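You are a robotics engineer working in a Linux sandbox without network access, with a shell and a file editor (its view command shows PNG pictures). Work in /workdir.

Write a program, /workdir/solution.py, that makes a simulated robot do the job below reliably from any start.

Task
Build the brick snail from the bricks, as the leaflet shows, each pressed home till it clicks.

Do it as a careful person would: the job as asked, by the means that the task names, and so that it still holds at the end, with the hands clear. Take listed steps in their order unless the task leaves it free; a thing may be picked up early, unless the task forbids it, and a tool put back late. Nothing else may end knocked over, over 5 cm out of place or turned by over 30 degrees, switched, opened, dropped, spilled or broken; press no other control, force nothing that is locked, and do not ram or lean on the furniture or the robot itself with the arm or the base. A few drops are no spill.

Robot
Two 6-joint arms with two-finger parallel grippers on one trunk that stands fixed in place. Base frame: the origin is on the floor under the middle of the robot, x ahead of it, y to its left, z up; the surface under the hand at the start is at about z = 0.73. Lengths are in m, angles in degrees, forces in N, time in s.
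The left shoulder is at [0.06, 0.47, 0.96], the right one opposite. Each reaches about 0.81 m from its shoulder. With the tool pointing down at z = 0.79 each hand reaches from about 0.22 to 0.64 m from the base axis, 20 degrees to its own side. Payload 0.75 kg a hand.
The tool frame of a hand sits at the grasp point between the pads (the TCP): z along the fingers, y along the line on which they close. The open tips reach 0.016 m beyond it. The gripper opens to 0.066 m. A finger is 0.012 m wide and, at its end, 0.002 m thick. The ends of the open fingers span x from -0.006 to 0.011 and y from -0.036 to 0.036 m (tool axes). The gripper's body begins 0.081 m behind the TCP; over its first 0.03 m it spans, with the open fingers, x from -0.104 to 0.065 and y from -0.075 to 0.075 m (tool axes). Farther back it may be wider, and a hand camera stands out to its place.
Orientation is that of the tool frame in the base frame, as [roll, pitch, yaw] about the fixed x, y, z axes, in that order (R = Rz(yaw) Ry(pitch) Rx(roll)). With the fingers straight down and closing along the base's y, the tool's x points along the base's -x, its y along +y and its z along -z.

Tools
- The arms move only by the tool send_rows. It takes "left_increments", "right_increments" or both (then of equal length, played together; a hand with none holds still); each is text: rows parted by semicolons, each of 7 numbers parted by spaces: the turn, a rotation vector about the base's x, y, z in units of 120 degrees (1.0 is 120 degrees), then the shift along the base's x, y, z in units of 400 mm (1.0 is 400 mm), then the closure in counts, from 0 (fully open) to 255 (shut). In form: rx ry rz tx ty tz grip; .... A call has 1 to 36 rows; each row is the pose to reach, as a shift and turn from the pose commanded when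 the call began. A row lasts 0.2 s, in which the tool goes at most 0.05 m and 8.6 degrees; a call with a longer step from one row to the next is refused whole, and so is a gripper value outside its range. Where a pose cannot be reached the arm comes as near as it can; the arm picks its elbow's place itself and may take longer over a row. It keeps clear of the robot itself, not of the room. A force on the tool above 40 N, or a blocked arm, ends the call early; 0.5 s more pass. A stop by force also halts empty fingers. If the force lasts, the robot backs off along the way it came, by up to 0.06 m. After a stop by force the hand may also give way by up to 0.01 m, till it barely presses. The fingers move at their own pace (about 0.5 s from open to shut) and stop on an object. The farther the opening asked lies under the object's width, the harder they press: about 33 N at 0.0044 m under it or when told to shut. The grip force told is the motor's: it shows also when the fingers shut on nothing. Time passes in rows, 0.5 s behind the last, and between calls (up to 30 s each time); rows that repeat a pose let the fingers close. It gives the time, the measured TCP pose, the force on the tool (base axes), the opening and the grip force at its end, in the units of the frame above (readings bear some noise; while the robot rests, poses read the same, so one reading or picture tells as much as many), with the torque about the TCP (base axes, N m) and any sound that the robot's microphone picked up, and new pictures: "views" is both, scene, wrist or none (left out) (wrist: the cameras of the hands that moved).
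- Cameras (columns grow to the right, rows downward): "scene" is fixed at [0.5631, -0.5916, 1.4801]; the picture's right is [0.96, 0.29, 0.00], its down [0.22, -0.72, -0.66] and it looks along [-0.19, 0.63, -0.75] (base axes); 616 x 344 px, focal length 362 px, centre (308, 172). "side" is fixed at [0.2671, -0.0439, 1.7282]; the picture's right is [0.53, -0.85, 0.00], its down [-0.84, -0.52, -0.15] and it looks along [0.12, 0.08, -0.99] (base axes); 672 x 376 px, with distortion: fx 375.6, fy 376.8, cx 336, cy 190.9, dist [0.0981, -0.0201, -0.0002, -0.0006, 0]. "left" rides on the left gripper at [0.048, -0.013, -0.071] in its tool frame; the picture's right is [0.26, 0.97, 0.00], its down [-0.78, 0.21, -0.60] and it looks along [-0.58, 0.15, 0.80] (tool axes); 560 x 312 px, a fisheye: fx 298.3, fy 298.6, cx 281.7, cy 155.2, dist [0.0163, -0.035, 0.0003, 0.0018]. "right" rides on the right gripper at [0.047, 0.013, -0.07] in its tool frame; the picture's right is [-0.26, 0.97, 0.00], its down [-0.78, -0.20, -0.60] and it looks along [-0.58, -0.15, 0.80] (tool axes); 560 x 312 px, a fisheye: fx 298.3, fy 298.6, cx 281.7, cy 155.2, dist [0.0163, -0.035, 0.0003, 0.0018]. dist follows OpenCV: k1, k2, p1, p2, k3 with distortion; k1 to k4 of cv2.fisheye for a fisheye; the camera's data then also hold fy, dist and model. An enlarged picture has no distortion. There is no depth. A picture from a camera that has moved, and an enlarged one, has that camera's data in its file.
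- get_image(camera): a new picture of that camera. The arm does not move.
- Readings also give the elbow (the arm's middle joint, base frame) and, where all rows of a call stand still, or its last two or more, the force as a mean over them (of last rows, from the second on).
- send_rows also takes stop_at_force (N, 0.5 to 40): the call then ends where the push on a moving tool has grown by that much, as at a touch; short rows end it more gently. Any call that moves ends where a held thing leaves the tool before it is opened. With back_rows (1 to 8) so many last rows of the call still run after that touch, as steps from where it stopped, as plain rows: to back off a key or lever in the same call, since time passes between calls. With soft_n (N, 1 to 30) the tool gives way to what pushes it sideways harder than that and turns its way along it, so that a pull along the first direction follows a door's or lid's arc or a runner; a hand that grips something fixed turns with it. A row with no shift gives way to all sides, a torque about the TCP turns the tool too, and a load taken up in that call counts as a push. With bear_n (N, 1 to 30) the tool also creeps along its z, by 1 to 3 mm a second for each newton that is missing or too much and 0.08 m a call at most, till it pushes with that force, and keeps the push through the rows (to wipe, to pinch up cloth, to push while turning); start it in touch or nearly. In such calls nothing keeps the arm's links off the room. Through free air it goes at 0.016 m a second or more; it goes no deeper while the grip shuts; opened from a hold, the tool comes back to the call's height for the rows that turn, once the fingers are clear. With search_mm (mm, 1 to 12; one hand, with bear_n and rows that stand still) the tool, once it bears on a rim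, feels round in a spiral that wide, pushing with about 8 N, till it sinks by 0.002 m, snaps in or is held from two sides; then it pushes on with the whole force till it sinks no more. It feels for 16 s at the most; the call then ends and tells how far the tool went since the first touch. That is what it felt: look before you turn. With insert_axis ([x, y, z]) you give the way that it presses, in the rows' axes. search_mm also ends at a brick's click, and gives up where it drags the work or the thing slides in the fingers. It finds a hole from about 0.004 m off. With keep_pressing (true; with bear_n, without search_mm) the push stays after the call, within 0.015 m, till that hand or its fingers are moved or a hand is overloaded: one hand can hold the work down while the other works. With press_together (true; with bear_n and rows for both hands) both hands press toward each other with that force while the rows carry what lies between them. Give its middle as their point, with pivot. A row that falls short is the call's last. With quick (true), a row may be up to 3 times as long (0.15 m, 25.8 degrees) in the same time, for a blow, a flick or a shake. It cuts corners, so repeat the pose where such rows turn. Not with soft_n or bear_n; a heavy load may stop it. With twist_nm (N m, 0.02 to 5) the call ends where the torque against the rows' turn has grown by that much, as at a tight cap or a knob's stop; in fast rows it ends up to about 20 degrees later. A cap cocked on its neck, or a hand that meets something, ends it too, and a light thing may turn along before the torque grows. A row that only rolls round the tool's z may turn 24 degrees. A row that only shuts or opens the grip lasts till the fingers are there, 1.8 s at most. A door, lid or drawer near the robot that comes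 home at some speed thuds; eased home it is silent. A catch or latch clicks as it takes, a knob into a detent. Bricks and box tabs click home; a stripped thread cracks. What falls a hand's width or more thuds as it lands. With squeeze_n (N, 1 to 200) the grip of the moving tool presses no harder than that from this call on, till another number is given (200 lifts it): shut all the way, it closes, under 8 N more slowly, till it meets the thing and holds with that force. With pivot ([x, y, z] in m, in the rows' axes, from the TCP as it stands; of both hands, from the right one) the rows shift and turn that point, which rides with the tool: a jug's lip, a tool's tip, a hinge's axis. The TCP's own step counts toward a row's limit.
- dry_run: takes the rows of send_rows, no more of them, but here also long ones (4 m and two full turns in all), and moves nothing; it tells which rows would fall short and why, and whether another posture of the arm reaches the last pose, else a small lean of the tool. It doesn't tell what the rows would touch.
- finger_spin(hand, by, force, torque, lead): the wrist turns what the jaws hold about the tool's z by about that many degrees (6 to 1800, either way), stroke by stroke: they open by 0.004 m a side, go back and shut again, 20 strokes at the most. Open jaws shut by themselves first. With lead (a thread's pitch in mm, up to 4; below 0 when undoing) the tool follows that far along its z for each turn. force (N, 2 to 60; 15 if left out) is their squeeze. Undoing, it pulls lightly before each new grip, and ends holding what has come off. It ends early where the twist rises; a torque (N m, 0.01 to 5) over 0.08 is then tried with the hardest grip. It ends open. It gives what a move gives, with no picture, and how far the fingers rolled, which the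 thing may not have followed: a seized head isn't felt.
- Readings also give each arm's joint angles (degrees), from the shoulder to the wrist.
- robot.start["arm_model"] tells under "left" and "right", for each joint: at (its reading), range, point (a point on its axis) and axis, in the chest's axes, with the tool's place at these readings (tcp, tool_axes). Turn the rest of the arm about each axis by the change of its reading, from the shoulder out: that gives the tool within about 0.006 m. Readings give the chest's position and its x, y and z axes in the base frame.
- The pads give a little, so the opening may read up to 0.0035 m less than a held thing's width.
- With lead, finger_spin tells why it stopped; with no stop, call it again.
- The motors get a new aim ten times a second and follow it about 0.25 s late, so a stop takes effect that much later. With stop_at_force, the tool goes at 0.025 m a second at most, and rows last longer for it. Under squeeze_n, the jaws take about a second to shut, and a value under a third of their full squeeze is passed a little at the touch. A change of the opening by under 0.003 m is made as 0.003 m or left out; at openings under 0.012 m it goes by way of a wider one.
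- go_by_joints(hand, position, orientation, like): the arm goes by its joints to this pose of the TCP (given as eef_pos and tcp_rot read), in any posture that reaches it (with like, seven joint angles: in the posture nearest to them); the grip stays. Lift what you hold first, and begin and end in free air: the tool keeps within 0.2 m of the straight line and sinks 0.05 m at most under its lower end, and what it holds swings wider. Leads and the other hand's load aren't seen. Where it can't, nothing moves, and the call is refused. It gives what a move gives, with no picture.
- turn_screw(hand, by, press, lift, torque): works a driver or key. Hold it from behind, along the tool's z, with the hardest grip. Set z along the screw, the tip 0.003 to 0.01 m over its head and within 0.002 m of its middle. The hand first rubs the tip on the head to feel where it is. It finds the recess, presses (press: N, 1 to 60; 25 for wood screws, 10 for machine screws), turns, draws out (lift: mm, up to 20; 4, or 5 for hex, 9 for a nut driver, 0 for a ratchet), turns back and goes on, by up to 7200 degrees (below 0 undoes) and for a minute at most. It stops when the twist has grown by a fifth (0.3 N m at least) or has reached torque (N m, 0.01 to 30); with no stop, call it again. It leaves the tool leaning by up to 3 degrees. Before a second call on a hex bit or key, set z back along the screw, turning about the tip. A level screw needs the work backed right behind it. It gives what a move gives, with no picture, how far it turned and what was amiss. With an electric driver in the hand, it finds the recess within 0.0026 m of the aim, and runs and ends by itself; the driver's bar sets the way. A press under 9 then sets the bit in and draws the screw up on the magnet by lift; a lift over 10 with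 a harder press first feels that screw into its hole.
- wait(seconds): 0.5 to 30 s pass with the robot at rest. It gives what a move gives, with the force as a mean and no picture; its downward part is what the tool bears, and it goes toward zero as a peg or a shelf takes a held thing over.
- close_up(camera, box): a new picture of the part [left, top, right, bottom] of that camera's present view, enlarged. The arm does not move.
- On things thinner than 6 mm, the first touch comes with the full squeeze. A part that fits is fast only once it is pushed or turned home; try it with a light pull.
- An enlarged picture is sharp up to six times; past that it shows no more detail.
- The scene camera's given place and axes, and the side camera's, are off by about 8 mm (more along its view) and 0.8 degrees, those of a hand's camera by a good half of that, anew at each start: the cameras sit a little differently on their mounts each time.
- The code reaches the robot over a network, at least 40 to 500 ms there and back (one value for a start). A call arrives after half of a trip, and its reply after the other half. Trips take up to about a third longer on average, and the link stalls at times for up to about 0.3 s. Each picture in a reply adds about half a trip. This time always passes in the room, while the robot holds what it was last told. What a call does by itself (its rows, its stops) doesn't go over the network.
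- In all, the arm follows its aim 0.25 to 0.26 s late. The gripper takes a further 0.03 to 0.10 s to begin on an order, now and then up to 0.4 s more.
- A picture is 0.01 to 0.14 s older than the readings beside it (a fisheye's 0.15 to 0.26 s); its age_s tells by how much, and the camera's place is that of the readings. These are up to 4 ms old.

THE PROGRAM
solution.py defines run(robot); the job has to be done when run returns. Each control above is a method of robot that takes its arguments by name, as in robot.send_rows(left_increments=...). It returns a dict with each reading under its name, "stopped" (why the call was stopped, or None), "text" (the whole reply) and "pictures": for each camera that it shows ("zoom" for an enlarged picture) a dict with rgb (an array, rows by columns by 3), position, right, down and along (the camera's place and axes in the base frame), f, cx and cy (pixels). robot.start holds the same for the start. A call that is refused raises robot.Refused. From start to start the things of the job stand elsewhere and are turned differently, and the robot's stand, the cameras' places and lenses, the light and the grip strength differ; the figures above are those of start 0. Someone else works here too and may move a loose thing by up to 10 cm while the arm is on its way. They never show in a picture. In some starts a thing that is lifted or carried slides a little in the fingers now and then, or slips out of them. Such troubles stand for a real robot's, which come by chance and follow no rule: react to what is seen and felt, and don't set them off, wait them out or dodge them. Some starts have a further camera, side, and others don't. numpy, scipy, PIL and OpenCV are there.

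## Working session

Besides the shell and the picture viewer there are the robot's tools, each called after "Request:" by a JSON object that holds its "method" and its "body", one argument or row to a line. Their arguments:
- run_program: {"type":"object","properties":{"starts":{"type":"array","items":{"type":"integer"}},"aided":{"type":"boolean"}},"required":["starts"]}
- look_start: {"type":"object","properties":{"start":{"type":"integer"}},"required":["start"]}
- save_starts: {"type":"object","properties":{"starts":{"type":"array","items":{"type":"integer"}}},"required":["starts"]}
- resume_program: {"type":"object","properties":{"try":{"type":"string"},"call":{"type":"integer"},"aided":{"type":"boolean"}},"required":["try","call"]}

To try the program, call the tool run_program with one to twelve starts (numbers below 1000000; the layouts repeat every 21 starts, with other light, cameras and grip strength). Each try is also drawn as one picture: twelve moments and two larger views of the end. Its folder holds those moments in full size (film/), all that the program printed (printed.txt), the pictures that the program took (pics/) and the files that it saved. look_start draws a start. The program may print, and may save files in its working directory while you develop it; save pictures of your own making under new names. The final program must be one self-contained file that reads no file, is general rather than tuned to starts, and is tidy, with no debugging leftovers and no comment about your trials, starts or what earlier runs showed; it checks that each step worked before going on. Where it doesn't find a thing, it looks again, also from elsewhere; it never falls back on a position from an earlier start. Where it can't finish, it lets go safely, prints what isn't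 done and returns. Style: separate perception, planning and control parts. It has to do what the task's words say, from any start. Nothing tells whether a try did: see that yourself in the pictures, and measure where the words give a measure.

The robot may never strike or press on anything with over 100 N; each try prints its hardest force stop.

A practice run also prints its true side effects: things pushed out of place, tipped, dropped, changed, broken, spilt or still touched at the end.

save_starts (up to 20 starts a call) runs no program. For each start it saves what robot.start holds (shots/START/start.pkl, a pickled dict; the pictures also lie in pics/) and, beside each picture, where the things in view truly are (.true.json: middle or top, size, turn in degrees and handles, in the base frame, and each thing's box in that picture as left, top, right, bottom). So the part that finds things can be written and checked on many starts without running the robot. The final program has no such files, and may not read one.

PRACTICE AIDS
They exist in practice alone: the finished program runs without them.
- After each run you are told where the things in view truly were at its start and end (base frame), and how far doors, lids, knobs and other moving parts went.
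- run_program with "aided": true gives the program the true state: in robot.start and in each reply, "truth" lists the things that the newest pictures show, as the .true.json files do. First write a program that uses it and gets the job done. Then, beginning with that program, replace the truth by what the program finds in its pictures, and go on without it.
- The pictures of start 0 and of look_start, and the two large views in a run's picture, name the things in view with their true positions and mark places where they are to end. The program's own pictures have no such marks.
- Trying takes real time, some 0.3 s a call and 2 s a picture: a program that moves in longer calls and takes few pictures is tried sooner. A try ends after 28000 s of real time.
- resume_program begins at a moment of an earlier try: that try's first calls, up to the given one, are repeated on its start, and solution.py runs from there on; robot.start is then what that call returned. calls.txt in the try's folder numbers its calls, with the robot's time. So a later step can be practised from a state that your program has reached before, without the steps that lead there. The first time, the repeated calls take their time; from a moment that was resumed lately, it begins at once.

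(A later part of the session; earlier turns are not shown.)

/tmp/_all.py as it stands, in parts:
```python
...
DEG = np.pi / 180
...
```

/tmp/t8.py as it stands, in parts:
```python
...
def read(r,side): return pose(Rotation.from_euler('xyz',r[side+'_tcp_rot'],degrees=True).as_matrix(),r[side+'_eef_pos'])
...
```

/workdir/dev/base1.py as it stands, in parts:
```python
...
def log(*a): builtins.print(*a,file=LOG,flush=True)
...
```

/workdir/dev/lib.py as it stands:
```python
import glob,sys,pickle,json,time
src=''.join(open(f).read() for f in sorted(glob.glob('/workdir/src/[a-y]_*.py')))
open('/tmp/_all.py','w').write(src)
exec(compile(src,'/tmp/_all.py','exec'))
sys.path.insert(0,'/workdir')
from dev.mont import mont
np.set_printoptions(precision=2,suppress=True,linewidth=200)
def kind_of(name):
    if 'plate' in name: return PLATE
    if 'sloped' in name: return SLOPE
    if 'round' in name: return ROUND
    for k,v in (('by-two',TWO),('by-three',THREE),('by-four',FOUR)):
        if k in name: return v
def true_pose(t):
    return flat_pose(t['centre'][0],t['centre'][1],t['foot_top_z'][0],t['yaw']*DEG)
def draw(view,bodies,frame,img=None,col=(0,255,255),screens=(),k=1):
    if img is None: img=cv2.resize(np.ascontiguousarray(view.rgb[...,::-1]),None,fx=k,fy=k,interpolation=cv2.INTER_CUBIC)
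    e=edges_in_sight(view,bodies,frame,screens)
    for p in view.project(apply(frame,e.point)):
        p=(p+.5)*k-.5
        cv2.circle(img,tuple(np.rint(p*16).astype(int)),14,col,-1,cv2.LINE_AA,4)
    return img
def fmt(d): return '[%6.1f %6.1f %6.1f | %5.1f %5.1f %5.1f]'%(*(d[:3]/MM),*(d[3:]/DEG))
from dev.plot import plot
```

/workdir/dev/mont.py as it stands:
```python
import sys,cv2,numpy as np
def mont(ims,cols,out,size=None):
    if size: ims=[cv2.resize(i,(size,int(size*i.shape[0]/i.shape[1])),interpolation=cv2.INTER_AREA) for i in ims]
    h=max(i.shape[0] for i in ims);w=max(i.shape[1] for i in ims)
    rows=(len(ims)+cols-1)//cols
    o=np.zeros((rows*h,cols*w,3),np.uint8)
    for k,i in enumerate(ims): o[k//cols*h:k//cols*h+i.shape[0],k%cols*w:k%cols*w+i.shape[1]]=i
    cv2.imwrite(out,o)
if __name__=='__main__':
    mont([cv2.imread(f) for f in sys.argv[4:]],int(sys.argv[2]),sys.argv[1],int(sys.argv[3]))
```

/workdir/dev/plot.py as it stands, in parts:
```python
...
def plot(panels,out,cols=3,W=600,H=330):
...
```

Request:
{"method": "run_program", "body": {
  "starts": [13,12],
  "aided": true
}}

```text
start 13: the program ran to its end; ended at 83 s after 78 calls; force stops 1, the hardest at 42 N; side effects: none; picture: runs/010_start13/film.png
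truly, at the start (base frame, m): green base plate middle [0.399, -0.145, 0.735], turned -93.0 degrees; yellow two-by-two sloped brick middle [0.264, -0.388, 0.742], turned -143.0 degrees; yellow two-by-four brick middle [0.274, -0.081, 0.742], turned 0.0 degrees; yellow two-by-four brick middle [0.539, -0.142, 0.742], turned 9.0 degrees; red two-by-three brick middle [0.56, 0.038, 0.742], turned 8.0 degrees; white two-by-three brick middle [0.281, -0.311, 0.742], turned 68.0 degrees; yellow two-by-two brick middle [0.403, 0.11, 0.742], turned 152.0 degrees; white two-by-two brick middle [0.291, 0.021, 0.742], turned -76.0 degrees; blue two-by-four brick middle [0.468, -0.311, 0.742], turned 155.0 degrees; red two-by-two sloped brick middle [0.307, -0.21, 0.742], turned -134.0 degrees; white two-by-two brick middle [0.324, -0.434, 0.742], turned -74.0 degrees; red two-by-two sloped brick middle [0.38, 0.247, 0.742], turned -12.0 degrees; yellow two-by-three brick middle [0.432, 0.005, 0.742], turned 28.0 degrees; black round brick middle [0.55, 0.13, 0.742], turned 123.0 degrees; black round brick middle [0.307, 0.11, 0.742], turned 18.0 degrees; sticker middle [0.431, 0.325, 0.805], turned -90.0 degrees
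truly, at the end (base frame, m): green base plate middle [0.413, -0.133, 0.735], turned -96.0 degrees; yellow two-by-two sloped brick middle [0.262, -0.388, 0.742], turned -144.0 degrees; yellow two-by-four brick middle [0.274, -0.081, 0.742], turned 0.0 degrees; yellow two-by-four brick middle [0.539, -0.142, 0.742], turned 9.0 degrees; red two-by-three brick middle [0.56, 0.038, 0.742], turned 8.0 degrees; white two-by-three brick middle [0.412, -0.186, 0.752], turned 85.0 degrees; yellow two-by-two brick middle [0.403, 0.11, 0.742], turned 152.0 degrees; white two-by-two brick middle [0.291, 0.021, 0.742], turned -76.0 degrees; blue two-by-four brick middle [0.468, -0.311, 0.742], turned 155.0 degrees; red two-by-two sloped brick middle [0.307, -0.21, 0.742], turned -134.0 degrees; white two-by-two brick middle [0.298, -0.378, 0.746], turned -115.0 degrees; red two-by-two sloped brick middle [0.38, 0.247, 0.742], turned -12.0 degrees; yellow two-by-three brick middle [0.432, 0.005, 0.742], turned 28.0 degrees; black round brick middle [0.55, 0.13, 0.742], turned 123.0 degrees; black round brick middle [0.307, 0.11, 0.742], turned 18.0 degrees; sticker middle [0.431, 0.325, 0.805], turned -90.0 degrees

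start 12: the program ran to its end; ended at 83 s after 84 calls; force stops 3, the hardest at 56 N; side effects: none; picture: runs/010_start12/film.png
truly, at the start (base frame, m): green base plate middle [0.401, 0.106, 0.735], turned -69.0 degrees; yellow two-by-two sloped brick middle [0.336, -0.122, 0.742], turned 124.0 degrees; yellow two-by-four brick middle [0.363, 0.335, 0.742], turned 91.0 degrees; yellow two-by-four brick middle [0.324, -0.196, 0.742], turned -109.0 degrees; red two-by-three brick middle [0.264, 0.286, 0.742], turned -26.0 degrees; white two-by-three brick middle [0.647, -0.234, 0.742], turned -59.0 degrees; yellow two-by-two brick middle [0.281, 0.355, 0.742], turned -135.0 degrees; white two-by-two brick middle [0.543, 0.056, 0.742], turned 102.0 degrees; blue two-by-four brick middle [0.513, -0.14, 0.742], turned 126.0 degrees; red two-by-two sloped brick middle [0.531, -0.237, 0.742], turned -58.0 degrees; white two-by-two brick middle [0.27, -0.273, 0.742], turned -70.0 degrees; red two-by-two sloped brick middle [0.276, 0.12, 0.742], turned -75.0 degrees; yellow two-by-three brick middle [0.511, 0.27, 0.742], turned 22.0 degrees; black round brick middle [0.575, 0.186, 0.742], turned 137.0 degrees; black round brick middle [0.426, 0.322, 0.742], turned 4.0 degrees; sticker middle [0.431, 0.475, 0.805], turned -90.0 degrees
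truly, at the end (base frame, m): green base plate middle [0.34, 0.242, 0.75], turned -30.0 degrees; yellow two-by-two sloped brick middle [0.336, -0.122, 0.742], turned 124.0 degrees; yellow two-by-four brick middle [0.363, 0.335, 0.742], turned 91.0 degrees; yellow two-by-four brick middle [0.324, -0.196, 0.742], turned -109.0 degrees; red two-by-three brick middle [0.27, 0.283, 0.742], turned -26.0 degrees; white two-by-three brick middle [0.647, -0.234, 0.742], turned -59.0 degrees; yellow two-by-two brick middle [0.396, 0.141, 0.747], turned 105.0 degrees; white two-by-two brick middle [0.543, 0.056, 0.742], turned 102.0 degrees; blue two-by-four brick middle [0.513, -0.14, 0.742], turned 126.0 degrees; red two-by-two sloped brick middle [0.531, -0.237, 0.742], turned -58.0 degrees; white two-by-two brick middle [0.27, -0.273, 0.742], turned -70.0 degrees; red two-by-two sloped brick middle [0.276, 0.12, 0.742], turned -75.0 degrees; yellow two-by-three brick middle [0.511, 0.27, 0.742], turned 22.0 degrees; black round brick middle [0.575, 0.186, 0.742], turned 137.0 degrees; black round brick middle [0.426, 0.322, 0.742], turned 4.0 degrees; brick snail leaflet middle [0.708, 0.036, 0.863], turned -90.0 degrees
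```

```bash
cd /workdir && cut -c1-260 runs/010_start13/log.txt | head -90
```

```text
===== white two-by-two brick
hover [  -0.1    0.7   -1.0 |  0.1   0.2  -0.2]
mount [-8.88 -3.94 13.01] 0.3424457818862181
sight pick 0.10 0.07 n209 [ -25.4   21.9  -14.5 | -1.1   2.6  -6.9] -> [ -25.4   21.9  -14.5 | -1.1   2.6  -6.9] bias [0. 0. 0. 0. 0. 0.]
at [   0.4   -0.6   -2.4 |  0.2   0.2   0.1]
sight pick 0.13 0.16 n209 [   6.0    4.9   -0.0 | -0.2  -2.1   8.7] -> [   6.0    4.9   -0.0 | -0.2  -2.1   8.7] bias [0. 0. 0. 0. 0. 0.]
at [  -0.8   -0.5   -3.1 | -0.2   0.4  -0.0]
at [   0.2    0.6   -2.4 | -0.1   0.2   0.3]
   grip t 12.5 F [ 3.8  1.8 -3.9] M [-0.06  0.15  0.03] w 0.0 25.8 z 0.7519  ["right joints allow a turn about the tool's z of: [90.0, -260.0]"]
held 0.05613194483557432 87 [   1.6   -5.7  -15.1 |  1.9 -15.2   0.8] vs seen [   2.2   -5.4  -12.7 |  2.1 -15.2   0.5]
sight plate 0.52 0.88 n175 [   1.6    7.6    0.3 |  1.8  -2.3  -0.8] -> [  -4.9   -1.5    0.6 |  0.2  -0.1  -0.3] bias [-0.45  0.01 -0.14  0.31  2.59 -1.56]
REL  [  -4.7   -6.8   41.1 |-15.5  -1.5  -0.1] held 0.26 [   0.8  -10.6  -17.5 | 19.0 -18.0   3.9]
sight plate 0.56 0.85 n233 [   0.0    0.7    0.4 | -0.1   0.5   0.1] -> [   1.1    0.9    0.0 |  0.0   0.1   0.0] bias [-0.41 -0.06 -0.    0.14  2.15 -1.35]
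REL  [  -2.9    1.8    7.2 |  0.2   3.7   1.3] held 0.18 [   1.3  -12.8  -12.0 | 18.4 -14.1   3.0]
sight plate 0.60 0.84 n240 [   0.1    0.2    0.2 | -0.1  -0.0   0.1] -> [   0.1    0.1   -0.0 | -0.1  -0.0   0.1] bias [-0.45 -0.03  0.01  0.19  2.1  -1.41]
REL  [  -4.0   -0.5    8.1 | -2.1   5.1  -5.4] held 0.20 [   5.0  -12.8  -13.1 | 20.2 -10.1   9.2]
sight plate 0.60 0.83 n235 [  -0.6   -0.1    0.3 |  0.1   0.1  -0.1] -> [  -0.3   -0.2    0.1 |  0.1   0.0  -0.1] bias [-0.44 -0.02  0.    0.08  2.05 -1.4 ]
REL  [  -3.2    2.9    9.4 | 12.6   9.2  -2.6] held 0.17 [   7.2   -9.0  -13.4 |  6.1  -2.5  12.3]
sight plate 0.62 0.78 n298 [   0.0    0.5    0.2 |  0.1  -0.0   0.1] -> [  -0.1   -0.1    0.0 |  0.0   0.0   0.1] bias [-0.46 -0.02  0.02  0.    2.12 -1.39]
REL  [  -4.7   -2.0   10.0 | -4.9   3.0  -0.8] held 0.15 [  10.1  -10.4  -14.5 | 10.9   1.0  13.2]
sight plate 0.62 0.78 n315 [  -0.0    0.1    0.3 |  0.0   0.1  -0.1] -> [   0.2   -0.1    0.0 |  0.0   0.0  -0.0] bias [-0.46 -0.    0.04 -0.09  2.03 -1.41]
REL  [   1.0    5.8   10.4 |  6.7  -8.1   5.5] held 0.15 [   7.6   -6.5  -14.5 |  4.6  -7.2   7.3]
sight plate 0.59 0.82 n266 [   3.6    1.3   -1.1 | -0.5  -0.3   0.2] -> [   2.2    1.9   -0.2 | -0.2  -0.1   0.0] bias [-0.47 -0.24  0.35  0.41  1.9  -1.54]
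REL  [   1.3    9.3   18.6 | 16.4  -7.0   1.8] held 0.16 [   6.5    0.0  -21.3 |-10.7 -14.5   4.4]
sight plate 0.32 0.53 n232 [   1.1    5.8    0.0 |  0.5  -0.3  -0.3] -> [   1.1    5.8    0.0 |  0.5  -0.3  -0.3] bias [-0.47 -0.24  0.35  0.41  1.9  -1.54]
REL  [   3.0   -4.4   20.2 | -7.8   0.9  -1.8] held 0.23 [   7.0   -2.3  -22.1 | -4.0 -12.8   7.9]
   down t 35.8 F [-6.2 -1.4 27.5] M [-0.28  0.07 -0.12] w 0.0 25.4 z 0.7554  ["right joints allow a turn about the tool's z of: [200.0, -150.0]"]
sight plate 0.38 0.53 n231 [   1.0    0.5   -0.2 |  0.1  -0.1  -0.0] -> [   1.0    0.5   -0.2 |  0.1  -0.1  -0.0] bias [-0.47 -0.24  0.35  0.41  1.9  -1.54]
REL  [   2.8   -5.5   20.9 |-12.9  -0.9  -0.5] held 0.25 [   7.5   -3.6  -22.4 |  0.9 -14.5   7.5]
   down t 37.0 F [-9.  -4.1 32.2] M [-0.34  0.12 -0.11] w 0.0 26.0 z 0.7553  ["right joints allow a turn about the tool's z of: [200.0, -150.0]"]
sight plate 0.36 0.53 n230 [   1.2    0.5   -0.1 |  0.0   0.0   0.1] -> [   1.2    0.5   -0.1 |  0.0   0.0   0.1] bias [-0.47 -0.24  0.35  0.41  1.9  -1.54]
REL  [   2.9   -4.6   21.4 |-12.2  -1.5  -0.4] held 0.23 [   7.5   -2.9  -23.2 | -0.1 -15.0   7.4]
   down t 38.3 F [-10.   -4.6  36.6] M [-0.38  0.13 -0.13] w 0.0 25.6 z 0.7552  ["right joints allow a turn about the tool's z of: [200.0, -150.0]"]
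sight plate 0.35 0.54 n229 [   1.5    0.7   -0.1 | -0.1  -0.1  -0.1] -> [   1.5    0.7   -0.1 | -0.1  -0.1  -0.1] bias [-0.47 -0.24  0.35  0.41  1.9  -1.54]
REL  [   3.3   -4.7   20.5 |-10.7  -2.3  -2.0] held 0.21 [   6.9   -3.0  -22.4 | -2.1 -15.4   9.0]
   down t 39.7 F [ 0.   0.8 -0.9] M [ 0.02 -0.05  0.05] w 0.0 0.0 z 0.7558 stopped in row 1 (right hand): the force on the tool passed its limit at 42 N (the readings are from after the stop); the commanded pose is now the measured one ["right joints allow a t
sight plate 0.36 0.54 n231 [   0.6    0.4    0.6 | -0.0  -0.0   0.3] -> [   0.6    0.4    0.6 | -0.0  -0.0   0.3] bias [-0.47 -0.24  0.35  0.41  1.9  -1.54]
REL  [   2.9   -4.3   21.0 |-12.2  -1.1  -0.4] held 0.22 [   8.3   -2.5  -22.8 | -0.6 -14.1   7.3]
   down t 40.9 F [-0.5 -1.   2.7] M [-0.12  0.11 -0.05] w 0.0 0.1 z 0.7557  ["right joints allow a turn about the tool's z of: [200.0, -150.0]", 'stops so far: 1, the hardest at 42 N']
sight plate 0.37 0.53 n231 [   0.2    0.1   -0.1 | -0.0  -0.1  -0.0] -> [   0.2    0.1   -0.1 | -0.0  -0.1  -0.0] bias [-0.47 -0.24  0.35  0.41  1.9  -1.54]
REL  [   3.3   -4.7   21.0 |-12.0  -1.5  -2.4] held 0.22 [   8.0   -2.9  -22.8 | -1.2 -14.2   9.2]
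   down t 42.2 F [-3.4 -2.6 10.6] M [-0.2   0.07 -0.1 ] w 0.0 0.0 z 0.7555  ["right joints allow a turn about the tool's z of: [200.0, -150.0]", 'stops so far: 1, the hardest at 42 N']
sight plate 0.37 0.54 n232 [   0.7    0.7   -0.4 | -0.2   0.1  -0.1] -> [   0.7    0.7   -0.4 | -0.2   0.1  -0.1] bias [-0.47 -0.24  0.35  0.41  1.9  -1.54]
REL  [  -0.1   -6.7   19.4 |-16.5   6.3  -2.0] held 0.18 [  10.9   -4.1  -20.1 |  2.7  -5.9   8.2]
   down t 43.5 F [-5.1 -2.7 15.1] M [-0.2   0.06 -0.07] w 0.0 0.1 z 0.7554  ["right joints allow a turn about the tool's z of: [200.0, -150.0]", 'stops so far: 1, the hardest at 42 N']
sight plate 0.37 0.54 n232 [   1.2    0.5   -0.0 | -0.0  -0.1  -0.0] -> [   1.2    0.5   -0.0 | -0.0  -0.1  -0.0] bias [-0.47 -0.24  0.35  0.41  1.9  -1.54]
REL  [  -0.1   -7.8   18.3 |-16.7   6.3  -3.0] held 0.14 [  10.7   -4.9  -18.8 |  2.6  -5.7   9.2]
   down t 44.8 F [-6.7 -4.8 21.9] M [-0.25  0.09 -0.12] w 0.0 0.0 z 0.7554  ["right joints allow a turn about the tool's z of: [200.0, -150.0]", 'stops so far: 1, the hardest at 42 N']
sight plate 0.37 0.53 n232 [   1.1    0.5    0.2 |  0.1  -0.0   0.1] -> [   1.1    0.5    0.2 |  0.1  -0.0   0.1] bias [-0.47 -0.24  0.35  0.41  1.9  -1.54]
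REL  [  -0.4   -7.2   19.1 |-19.6   7.1  -2.7] held 0.17 [  11.1   -4.6  -19.7 |  5.1  -4.7   9.1]
   down t 46.0 F [-9.  -7.  26.1] M [-0.3   0.07 -0.13] w 0.0 0.1 z 0.7552  ["right joints allow a turn about the tool's z of: [200.0, -150.0]", 'stops so far: 1, the hardest at 42 N']
sight plate 0.38 0.52 n222 [   1.6    1.0   -0.3 | -0.1   0.0  -0.0] -> [   1.6    1.0   -0.3 | -0.1   0.0  -0.0] bias [-0.47 -0.24  0.35  0.41  1.9  -1.54]
REL  [  -2.2   -8.0   18.6 |-20.9  11.7  -5.7] held 0.20 [  12.8   -5.1  -18.6 |  5.5   0.5  11.6]
time: 46.0
left_eef_pos: [0.2983, 0.4206, 1.0283]
left_tcp_rot: [179.1, -0.3, 179.7]
left_ft_force: [0.5, -0.2, 1.8]
left_moment: [0.01, 0.07, 0.02]
left_gripper_width: 0.066
left_grip_force: 0.0
left_joint angles: [12.4, -21.3, 0.0, 117.6, -0.8, 84.1, 12.1]
left_elbow: [0.0079, 0.4809, 1.261]
right_eef_pos: [0.4073, -0.1772, 0.7544]
right_tcp_rot: [-164.4, -11.0, -90.1]
right_ft_force: [-9.0, -7.0, 26.1]
right_moment: [-0.3, 0.07, -0.13]
right_gripper_width: 0.0
right_grip_force: 0.1
right_joint angles: [48.3, 38.2, 0.0, 97.7, -27.2, 45.0, -23.5]
right_elbow: [0.2149, -0.2961, 1.1588]
right joints allow a turn about the tool's z of: [200.0, -150.0]
chest position: [-0.0004, 0.0002, 0.96]
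chest axes: [[1.0, 0.0, 0.0005], [0.0, 1.0, -0.0001], [-0.0005, 0.0001, 1.0]]
stops so far: 1, the hardest at 42 N
[('green base plate', [0.407, -0.138, 0.735], -96.0, 0, [0.73, 0.741]), ('white two-by-two brick', [0.291, 0.021, 0.742], -76.0, 0, [0.73, 0.753]), ('white two-by-two brick', [0.298, -0.378, 0.746], -115.0, 90, [0.73, 0.762])]
===== white two-by-three brick
hover [  -3.1   -1.8   -1.5 |  0.1   0.3  -0.2]
sight pick 0.46 0.80 n285 [  -5.3   -1.1    0.0 |  0.0  -0.1  -0.8] -> [  -4.1   -0.5    0.0 | -0.0  -0.1  -0.5] bias [-0.46 -0.04  0.05  0.31  2.02 -1.76]
at [  -2.2   -2.9   -2.4 | -0.1   0.5  -0.1]
sight pick 0.46 0.77 n285 [   0.1    0.0    0.0 | -0.1  -0.1  -0.0] -> [   0.1    0.3    0.0 | -0.1  -0.1  -0.1] bias [-0.45 -0.02  0.04  0.43  2.   -1.81]
at [  -3.3   -2.2   -1.7 | -0.6   0.4  -0.0]
at [   0.8    1.4   -0.2 |  0.0  -0.2   0.1]
   grip t 60.6 F [-0.2  0.7 -0.6] M [ 0.04 -0.02 -0.04] w 0.0304 32.6 z 0.7543  ["right joints allow a turn about the tool's z of: [200.0, -140.0]", 'stops so far: 1, the hardest at 42 N']
held 0.6724925273565435 259 [   2.6    0.1    0.0 |  0.0   0.3   0.2] vs seen [   0.9   -0.2    0.2 |  0.2   0.2   0.1]
sight plate 0.36 0.65 n672 [  -4.9   -4.6   -0.9 | -0.5   0.4  -2.2] -> [  -3.4   -0.2    0.0 | -0.0   0.0  -1.5] bias [-0.28  0.1  -0.3   0.6   1.56 -2.41]
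REL  [   3.8   -5.7   35.3 | -0.0  -0.4   2.0] held 0.68 [   2.7    0.2   -0.2 | -0.1   0.5   0.2]
sight plate 0.53 0.68 n781 [  -0.2   -0.2    0.6 | -0.0   0.0  -0.0] -> [  -0.1   -0.0    0.1 | -0.0   0.0  -0.0] bias [-0.27  0.2  -0.33  0.6   1.5  -2.42]
REL  [  -0.5    0.6   14.7 | -0.3   0.1   0.4] held 0.71 [   2.7    0.1   -0.2 |  0.1   0.5   0.3]
sight plate 0.54 0.68 n779 [   0.0   -0.1   -0.2 | -0.1   0.1   0.0] -> [   0.3    0.2    0.0 | -0.0   0.0  -0.0] bias [-0.27  0.18 -0.34  0.61  1.46 -2.42]
REL  [  -1.0    1.2    6.5 | -0.1   0.3  -0.3] held 0.71 [   2.7    0.1   -0.2 |  0.1   0.5   0.3]
```

```bash
cd /workdir && python3 dev/mont.py /tmp/a.png 4 400 $(ls runs/010_start13/v*.jpg | sed -n '1,2p;4p;21,25p') $(ls runs/010_start12/v*.jpg | sed -n '1,4p'); sed -n '91,120p' runs/010_start13/log.txt | cut -c1-200; grep -E "mount|pick|^held|REL|down|bear|grip " runs/010_start12/log.txt | cut -c1-190 | head -50
```

```text
sight plate 0.52 0.66 n804 [   0.1    0.2    0.2 |  0.1  -0.0  -0.0] -> [  -0.1   -0.1   -0.0 |  0.0  -0.0  -0.0] bias [-0.26  0.19 -0.32  0.58  1.49 -2.4 ]
REL  [   1.3    1.7    7.1 |  0.5  -0.2  -0.3] held 0.72 [   2.7    0.1   -0.2 |  0.1   0.4   0.3]
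sight plate 0.57 0.68 n779 [   0.2   -0.0   -0.0 | -0.0  -0.0   0.1] -> [   0.1   -0.0   -0.0 | -0.0  -0.0   0.0] bias [-0.26  0.18 -0.31  0.61  1.49 -2.4 ]
REL  [  -0.4   -0.3    7.2 | -0.0   0.2  -0.0] held 0.71 [   2.7    0.1   -0.2 |  0.1   0.5   0.3]
   bear t 72.4 F [0.4 0.7 2.9] M [-0.13  0.12  0.03] w 0.0304 32.8 z 0.7818  ["right joints allow a turn about the tool's z of: [220.0, -130.0]", 'stops so far: 1, the hardest at 42 N']
sight plate 0.52 0.66 n791 [  -0.3   -0.3   -0.4 | -0.1  -0.0  -0.1] -> [  -0.2    0.0   -0.0 | -0.0  -0.0  -0.1] bias [-0.26  0.15 -0.33  0.65  1.49 -2.4 ]
REL  [   3.2   -4.7    3.2 | -1.0  -0.9  -0.0] held 0.71 [   2.7    0.1   -0.2 |  0.1   0.5   0.3]
   bear t 74.7 F [-6.  -5.3 22.2] M [-0.3   0.55  0.04] w 0.0305 33.0 z 0.7639  ["right joints allow a turn about the tool's z of: [220.0, -130.0]", 'stops so far: 1, the hardest at 42 N']
sight plate 0.54 0.67 n850 [   2.1    1.6   -0.0 | -0.0   0.0   0.1] -> [   2.0    1.6    0.0 | -0.0   0.0   0.0] bias [-0.26  0.12 -0.28  0.66  1.44 -2.39]
REL  [   2.9   -4.5  -14.7 | -0.7  -0.3  -0.1] held 0.73 [   3.0    0.3   -0.5 | -0.6   1.6   0.4]
   bear t 77.0 F [-9.9 -8.8 32.1] M [-0.31  0.7   0.08] w 0.0306 32.9 z 0.7633  ["right joints allow a turn about the tool's z of: [220.0, -130.0]", 'stops so far: 1, the hardest at 42 N']
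sight plate 0.53 0.67 n842 [   3.9    2.8   -0.1 |  0.0   0.0   0.0] -> [   3.7    2.6   -0.0 |  0.0   0.0   0.1] bias [-0.25  0.07 -0.18  0.65  1.38 -2.4 ]
REL  [   2.9   -4.5  -14.9 |  0.0  -0.2  -0.0] held 0.73 [   3.2    0.6   -0.9 | -1.9   2.3   0.4]
time: 77.0
left_eef_pos: [0.2982, 0.4208, 1.028]
left_tcp_rot: [179.1, -0.2, 179.7]
left_ft_force: [0.4, -0.3, -0.3]
left_mean force: [0.44, -0.04, 0.0]
left_moment: [0.01, 0.02, 0.0]
left_gripper_width: 0.066
left_grip_force: 0.2
left_joint angles: [12.3, -21.3, 0.0, 117.7, -0.8, 84.0, 12.1]
left_elbow: [0.0079, 0.4809, 1.261]
right_eef_pos: [0.4119, -0.1779, 0.7635]
right_tcp_rot: [-176.5, 3.6, -96.1]
right_ft_force: [-9.9, -8.8, 32.1]
right_mean force: [-8.89, -7.4, 28.68]
right_moment: [-0.31, 0.7, 0.08]
right_gripper_width: 0.0306
right_grip_force: 32.9
mount [-6.94 -0.12  4.83] 0.45466071509756234
sight pick 0.37 0.61 n230 [   2.6    5.8    0.1 |  0.5  -0.0   1.9] -> [   1.0    1.1    0.0 |  0.1  -0.0   0.4] bias [ 0.73 -0.02  0.05  0.63 -0.21 -1.25]
sight pick 0.46 0.65 n209 [  -0.1    0.1   -0.8 |  0.5  -0.0  -0.0] -> [  -0.4   -0.2   -0.1 |  0.3  -0.1   0.1] bias [ 0.65 -0.27  0.19  1.04 -0.24 -1.59]
   grip t 10.8 F [-0.8 -0.8 -0.9] M [-0.06 -0.09  0.02] w 0.0307 21.2 z 0.7526  ["left joints allow a turn about the tool's z of: [250.0, -100.0]"]
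held 0.6937992830294141 176 [   0.1    0.1   -1.9 | -0.2  -0.8  -0.1] vs seen [   0.2   -0.1   -0.3 | -0.2  -0.6   0.4]
REL  [   6.5   -4.9   37.5 | -0.1   0.4  -0.6] held 0.75 [   0.3   -0.0   -2.4 | -1.6   0.1 180.0]
REL  [   3.1    2.1   11.7 |  0.3  -0.5  -0.1] held 0.79 [   0.4   -0.1   -2.4 |  1.5  -0.1 -180.0]
REL  [  -1.2    0.4    4.9 |  0.1  -0.1  -0.1] held 0.80 [   0.3   -0.0   -2.4 |  1.5  -0.1 -180.0]
REL  [  -1.0   -0.7    4.4 | -0.0   0.1   0.1] held 0.81 [   0.3   -0.0   -2.4 |  1.5  -0.1 -180.0]
REL  [   0.5   -0.7    7.0 | -0.1  -0.2  -0.2] held 0.80 [   0.4   -0.1   -2.4 |  1.5   0.1 -180.0]
REL  [   0.5    0.4    8.8 | -0.2  -0.0  -0.1] held 0.80 [   0.4   -0.1   -2.4 |  1.4   0.0 -180.0]
REL  [  -0.7   -0.1    8.8 |  0.1   0.4   0.2] held 0.81 [   0.3   -0.1   -2.4 |  1.4   0.1 -179.9]
REL  [  -1.4   -1.4   10.0 | -0.2   0.3   0.2] held 0.80 [   0.3   -0.1   -2.4 |  1.5   0.1 -180.0]
   down t 27.3 F [-2.   2.9  1.7] M [0.08 0.14 0.03] w 0.0307 21.6 z 0.7633  ["left joints allow a turn about the tool's z of: [150.0, -190.0]"]
REL  [  -1.1    0.3    5.6 | -0.2   0.0   0.2] held 0.81 [   0.3   -0.0   -2.4 |  1.5  -0.0 -180.0]
   down t 28.5 F [-2.1  3.1 10.5] M [0.22 0.31 0.05] w 0.0307 21.1 z 0.7620  ["left joints allow a turn about the tool's z of: [150.0, -190.0]"]
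REL  [  -1.6    0.1    4.4 | -0.3   0.2   0.1] held 0.80 [   0.3   -0.1   -2.4 |  1.4   0.0 -180.0]
   down t 29.7 F [-5.5  5.3 15.4] M [0.28 0.37 0.01] w 0.0307 20.8 z 0.7621  ["left joints allow a turn about the tool's z of: [150.0, -190.0]"]
REL  [  -1.7    0.0    4.3 | -0.3   0.1   0.1] held 0.81 [   0.4   -0.1   -2.4 |  0.9   0.1 -180.0]
   down t 30.8 F [-5.1  6.2 20.7] M [0.33 0.47 0.01] w 0.0307 20.8 z 0.7621  ["left joints allow a turn about the tool's z of: [150.0, -190.0]"]
REL  [  -1.7    0.0    4.3 | -0.3   0.1   0.1] held 0.81 [   0.5   -0.1   -2.4 |  0.1   0.4 -180.0]
   down t 32.2 F [-8.3  8.3 25.3] M [ 0.35  0.55 -0.01] w 0.0307 20.3 z 0.7619  ["left joints allow a turn about the tool's z of: [150.0, -190.0]"]
REL  [  -1.8   -0.0    4.3 | -0.4   0.0   0.2] held 0.81 [   0.5   -0.1   -2.5 |  0.4  -0.6 180.0]
   down t 33.3 F [-7.2  8.4 29.4] M [0.39 0.6  0.04] w 0.0307 21.3 z 0.7619  ["left joints allow a turn about the tool's z of: [150.0, -190.0]"]
REL  [  -1.9   -0.0    4.3 | -0.5   0.0   0.2] held 0.82 [   0.6   -0.1   -2.5 |  1.1  -0.7 179.9]
   down t 34.5 F [-9.4  9.8 33. ] M [0.13 0.29 0.04] w 0.031 20.9 z 0.7616  ["left joints allow a turn about the tool's z of: [150.0, -190.0]"]
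REL  [  -1.9   -0.1    4.2 |  0.0   0.2   0.1] held 0.82 [   0.7   -0.2   -2.7 | -1.7   2.0 -179.9]
   down t 35.7 F [-5.4  4.4 25.4] M [ 0.05  0.41 -0.03] w 0.031 21.2 z 0.7534  ["left joints allow a turn about the tool's z of: [150.0, -190.0]"]
REL  [  -3.3   -1.0   -3.8 | -4.0   6.4   0.8] held 0.17 [  -0.5    0.7   -3.1 | -8.2   4.3 179.1]
   down t 36.9 F [-6.6  6.7 32.3] M [ 0.22  0.72 -0.01] w 0.031 21.5 z 0.7532  ["left joints allow a turn about the tool's z of: [150.0, -190.0]"]
REL  [  -5.4    0.1   -4.3 | -0.4  11.6   0.2] held 0.23 [  -2.6   -0.4   -2.6 |-16.3  -1.3 179.0]
sight pick 0.19 0.17 n280 [  17.4  -10.9    4.1 | -0.5  -0.4   1.6] -> [  17.4  -10.9    4.1 | -0.5  -0.4   1.6] bias [ 0.21 -0.33  0.45  0.98 -0.37 -2.19]
sight pick 0.18 0.15 n275 [  -8.1    3.2    3.8 | -0.8  -0.9  -6.6] -> [  -8.1    3.2    3.8 | -0.8  -0.9  -6.6] bias [ 0.21 -0.33  0.45  0.98 -0.37 -2.19]
   grip t 58.8 F [-0.7  0.6  2.5] M [-0.07 -0.08  0.04] w 0.031 21.1 z 0.7776  ["left joints allow a turn about the tool's z of: [190.0, -160.0]", 'stops so far: 2, the hardest at 56 N']
held 0.24753469238121897 253 [   2.0    0.1   -5.8 | -1.0  -4.6  -2.1] vs seen [ -16.3    1.5  -29.0 | -0.9  -7.0  -4.7]
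REL  [   4.7    3.6   48.4 | -1.0  12.8   2.2] held 0.39 [   8.1   -0.0  -11.3 |  0.1  10.1  -0.8]
REL  [  -1.8   -5.2   14.3 | -0.5  -1.4  -0.1] held 0.42 [   7.7    0.0  -10.8 |  0.2   9.7  -0.6]
REL  [   0.7    2.0    6.5 |  1.1  -1.0   2.4] held 0.40 [   7.4    0.1  -10.6 |  0.1   9.4  -0.6]
REL  [  -0.2    1.0    6.0 |  0.1  -0.4   1.0] held 0.37 [   7.0    0.2  -10.1 |  0.1   9.1  -0.6]
REL  [  -1.1    0.4    8.9 |  0.5   0.2  -0.6] held 0.40 [   7.5    0.2  -10.6 |  0.1   9.6  -0.5]
REL  [  -0.9   -0.4    8.8 |  0.7  -1.2   0.2] held 0.40 [   7.5    0.1  -10.7 |  0.2   9.5  -0.6]
REL  [   0.6   -0.6    8.5 | -0.4   0.2  -1.1] held 0.40 [   7.6    0.0  -10.8 |  0.2   9.6  -0.8]
REL  [   1.1    0.9    8.7 | -0.2  -0.7  -0.1] held 0.39 [   7.2    0.1  -10.3 |  0.1   9.3  -0.8]
   bear t 74.3 F [-0.5  1.2  2.6] M [0.13 0.07 0.02] w 0.031 21.4 z 0.7674  ["left joints allow a turn about the tool's z of: [140.0, -210.0]", 'stops so far: 2, the hardest at 56 N']
REL  [   4.4    3.0    2.8 |  1.2  -1.7  -0.2] held 0.41 [   7.9   -0.0  -11.0 |  0.1   9.8  -0.8]
   bear t 76.5 F [-1.8  1.2 10.6] M [0.23 0.17 0.  ] w 0.031 21.2 z 0.7500  ["left joints allow a turn about the tool's z of: [140.0, -210.0]", 'stops so far: 2, the hardest at 56 N']
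REL  [  12.3    5.2  -14.1 |  2.0  -3.7  -1.4] held 0.15 [   7.9    0.2  -12.1 |  0.4   8.2   1.3]
   bear t 78.4 F [-1.6  0.3  4.6] M [ 0.08 -0.14  0.01] w 0.031 20.5 z 0.7476 stopped in row 5 (left hand): the force on the tool passed its limit at 40 N (the readings are from after the st
REL  [  13.7   -2.6  -14.3 | -4.2   2.6  -2.5] held 0.14 [  11.6   -2.1  -15.5 |  6.2  15.0   2.1]
```

View /tmp/a.png

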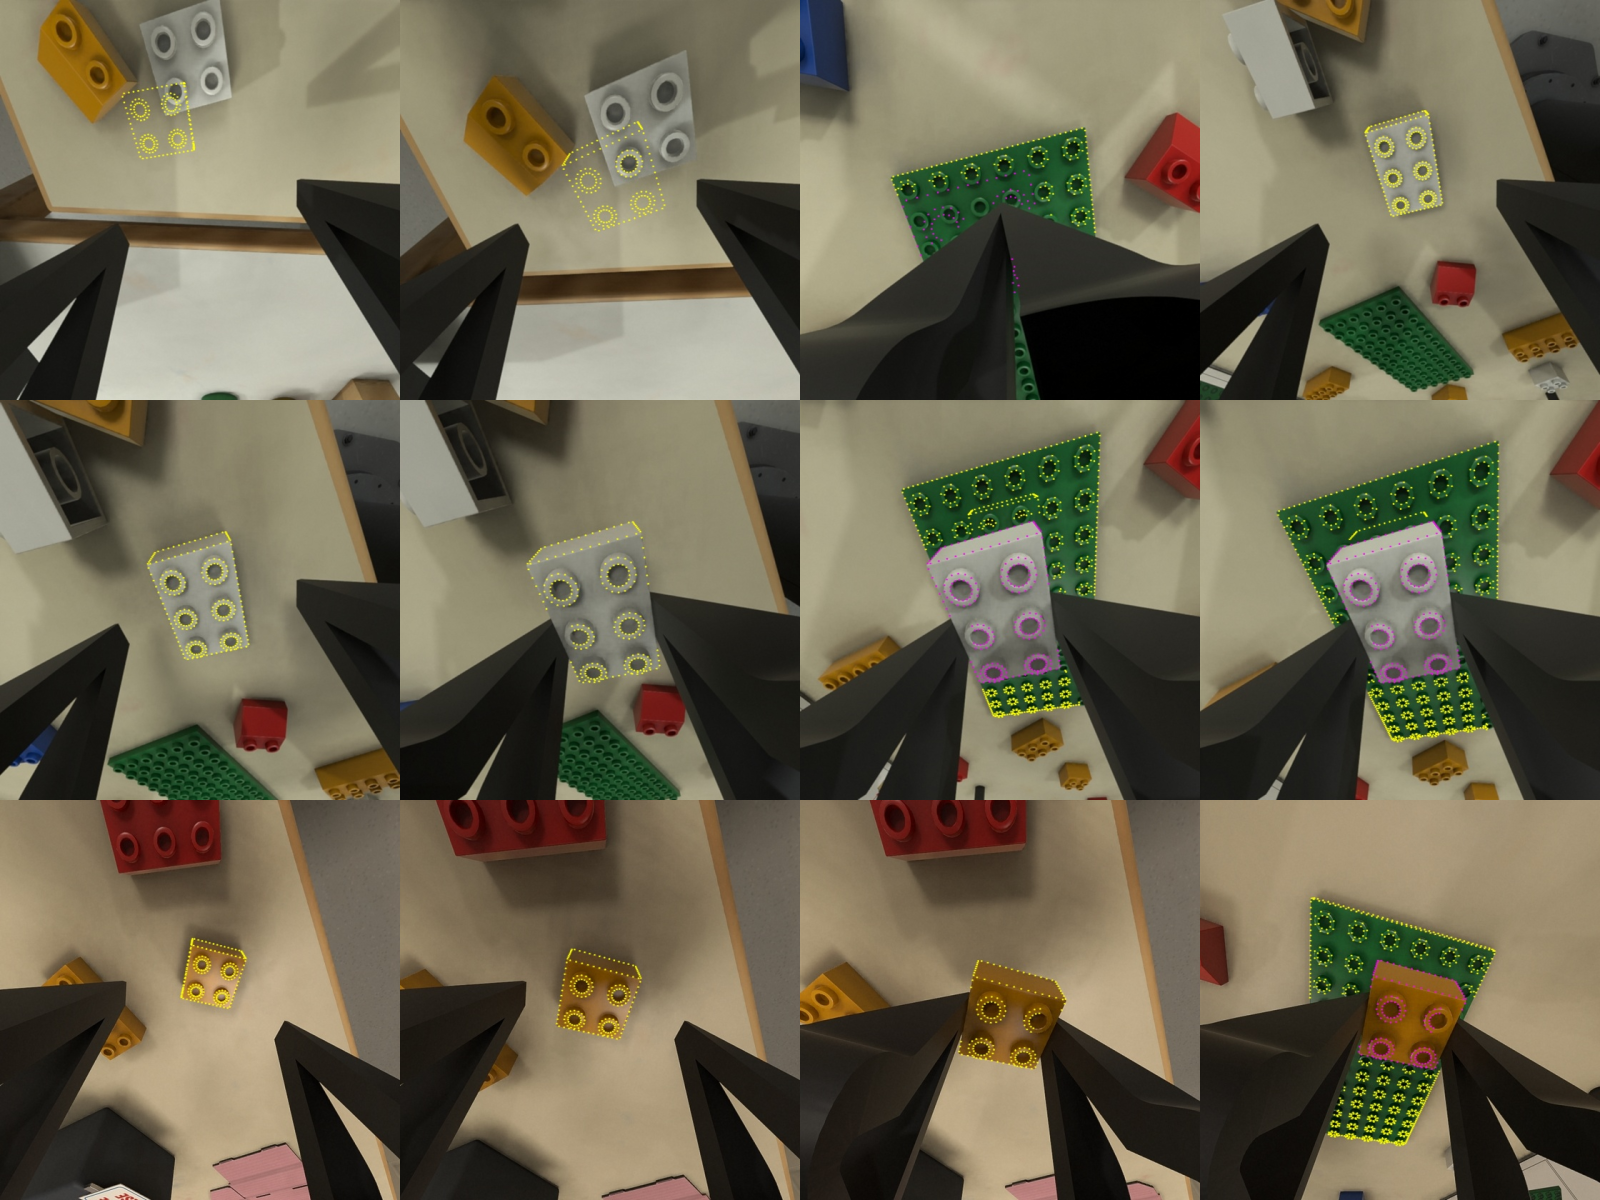

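```bash
cd /workdir && python3 dev/mont.py /tmp/a.png 4 400 $(ls runs/010_start12/v*.jpg | sed -n '18,25p'); grep -n -i -E "sound|click|green base" runs/010_start12/log.txt | cut -c1-400
```

```text
74:[('green base plate', [0.402, 0.103, 0.766], -69.0, 2, [0.758, 0.774]), ('yellow two-by-two brick', [0.381, 0.161, 0.784], 112.0, 2, [0.771, 0.796])]
133:[('green base plate', [0.34, 0.242, 0.75], -30.0, 9, [0.73, 0.769]), ('red two-by-three brick', [0.27, 0.283, 0.742], -26.0, 0, [0.73, 0.753]), ('brick snail leaflet', [0.708, 0.036, 0.863], -90.0, 0, [0.73, 0.995])]
```

View /tmp/a.png

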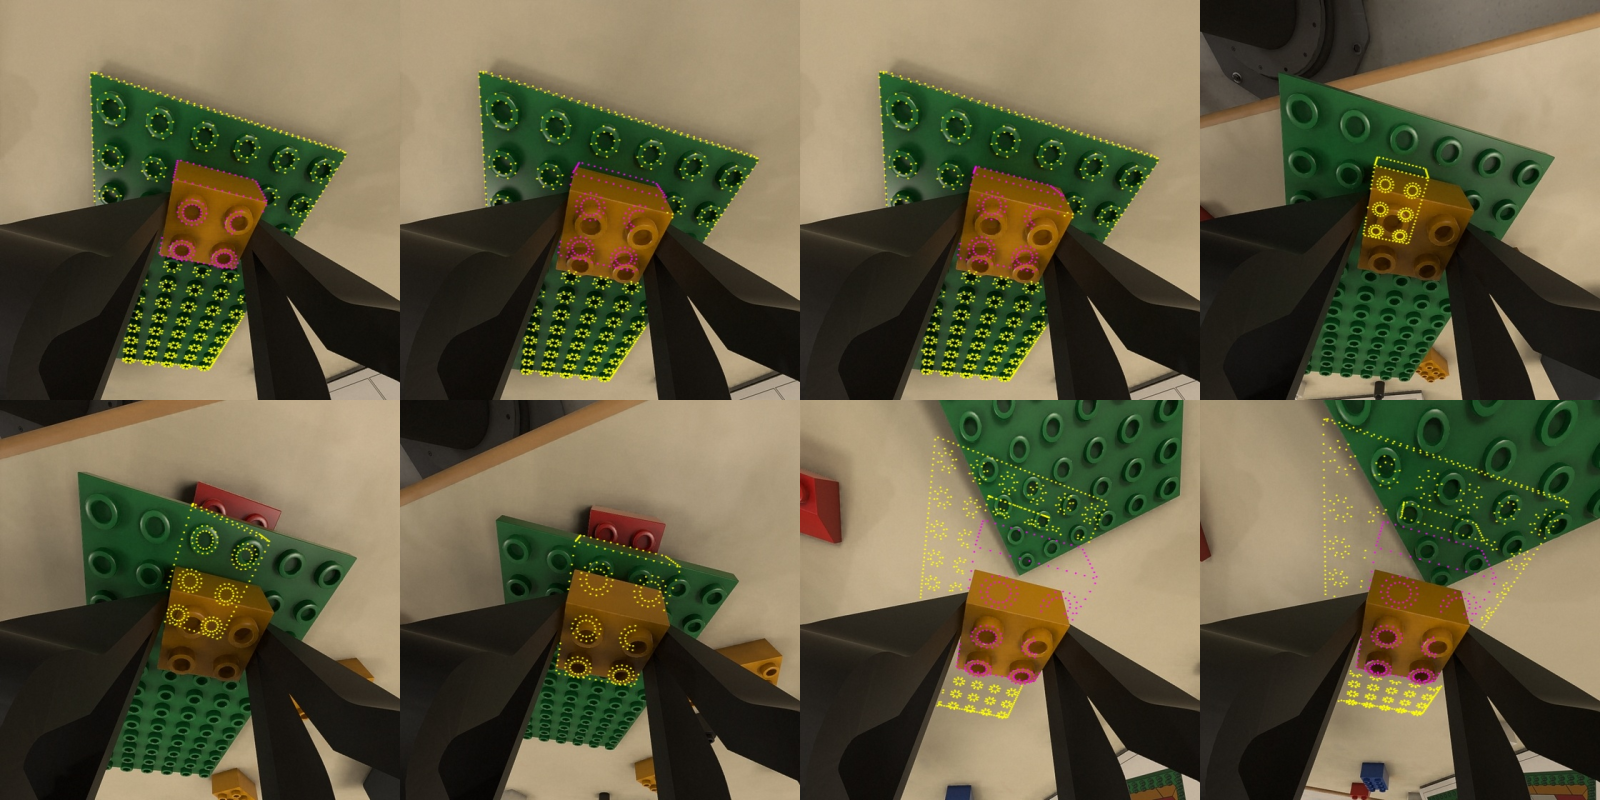

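```bash
cd /workdir && cat dev/e_fric2.py; ls runs/008_start13 | head
```

```text
import pickle
def read(r,side): return pose(Rotation.from_euler('xyz',r[side+'_tcp_rot'],degrees=True).as_matrix(),r[side+'_eef_pos'])
def run(robot):
    S=robot.start;rng=np.random.default_rng(1)
    C={s:Chain(S['arm_model'][s],pose(np.array(S['chest axes']).T,S['chest position'])) for s in('left','right')}
    aim={s:read(S,s) for s in C};L=[]
    def go(Q,hold=0,n=None):
        q0={s:C[s].solve(aim[s]) for s in C}
        n=n or int(max(1,max(np.abs(Q[s]-q0[s]).max() for s in C)/(3.5*DEG)+1))
        k={}
        for s in C:
            rows=[difference(C[s].forward(q0[s]+(Q[s]-q0[s])*min(1,(i+1)/n)),aim[s]) for i in range(n+hold)]
            k[s+'_increments']=';'.join(' '.join('%.6f'%v for v in np.r_[d[3:]/(120*DEG),d[:3]/.4])+' 0' for d in rows)
            aim[s]=C[s].forward(Q[s])
        r=robot.send_rows(**k,views='none')
        L.append(dict(t=r['time'],stop=r['stopped'],**{s:(Q[s].copy(),C[s].solve(read(r,s)),np.array(r[s+'_joint angles'])[C[s].used]*DEG,r[s+'_ft_force'],r[s+'_moment']) for s in C}))
    Q={}
    for s in C:
        az=-C[s].hand*-35*DEG
        p=C[s].shoulder+0.45*np.array([np.cos(az),np.sin(az),0]);p[2]=0.87
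        Q[s]=C[s].solve(pose(turn(UP*az)@turn((0,np.pi,0)),p))
    go(Q)
    for sg,n in((1,30),(-1,40),(1,40)):
        for i in range(n):
            Q['right']=Q['right']+sg*DEG*np.array([.04,.07,-.07,.07,.07,.07])
            Q['left']=Q['left']+sg*DEG*np.array([.04,0,0,0,0,.07])
            go(Q)
    for i in range(15): go(Q)
    pickle.dump((L,C['left'].__dict__),open('log.pkl','wb'))
calls.txt
film
film.png
log.pkl
pics
printed.txt
solution.py
```

```bash
cd /workdir && cat > /tmp/t10.py <<'EOF'
exec(open('/workdir/dev/lib.py').read())
L,_=pickle.load(open('/workdir/runs/008_start13/log.pkl','rb'))
P=[]
for s,js in(('right',range(6)),('left',(0,1,5))):
    for j in js:
        P.append(('%s j%d'%(s,j),[[l[s][0][j]/DEG for l in L],[l[s][1][j]/DEG for l in L],[l[s][2][j]/DEG for l in L]]))
plot(P,'/tmp/a.png')
EOF
python3 /tmp/t10.py
```

```text
(no output)
```

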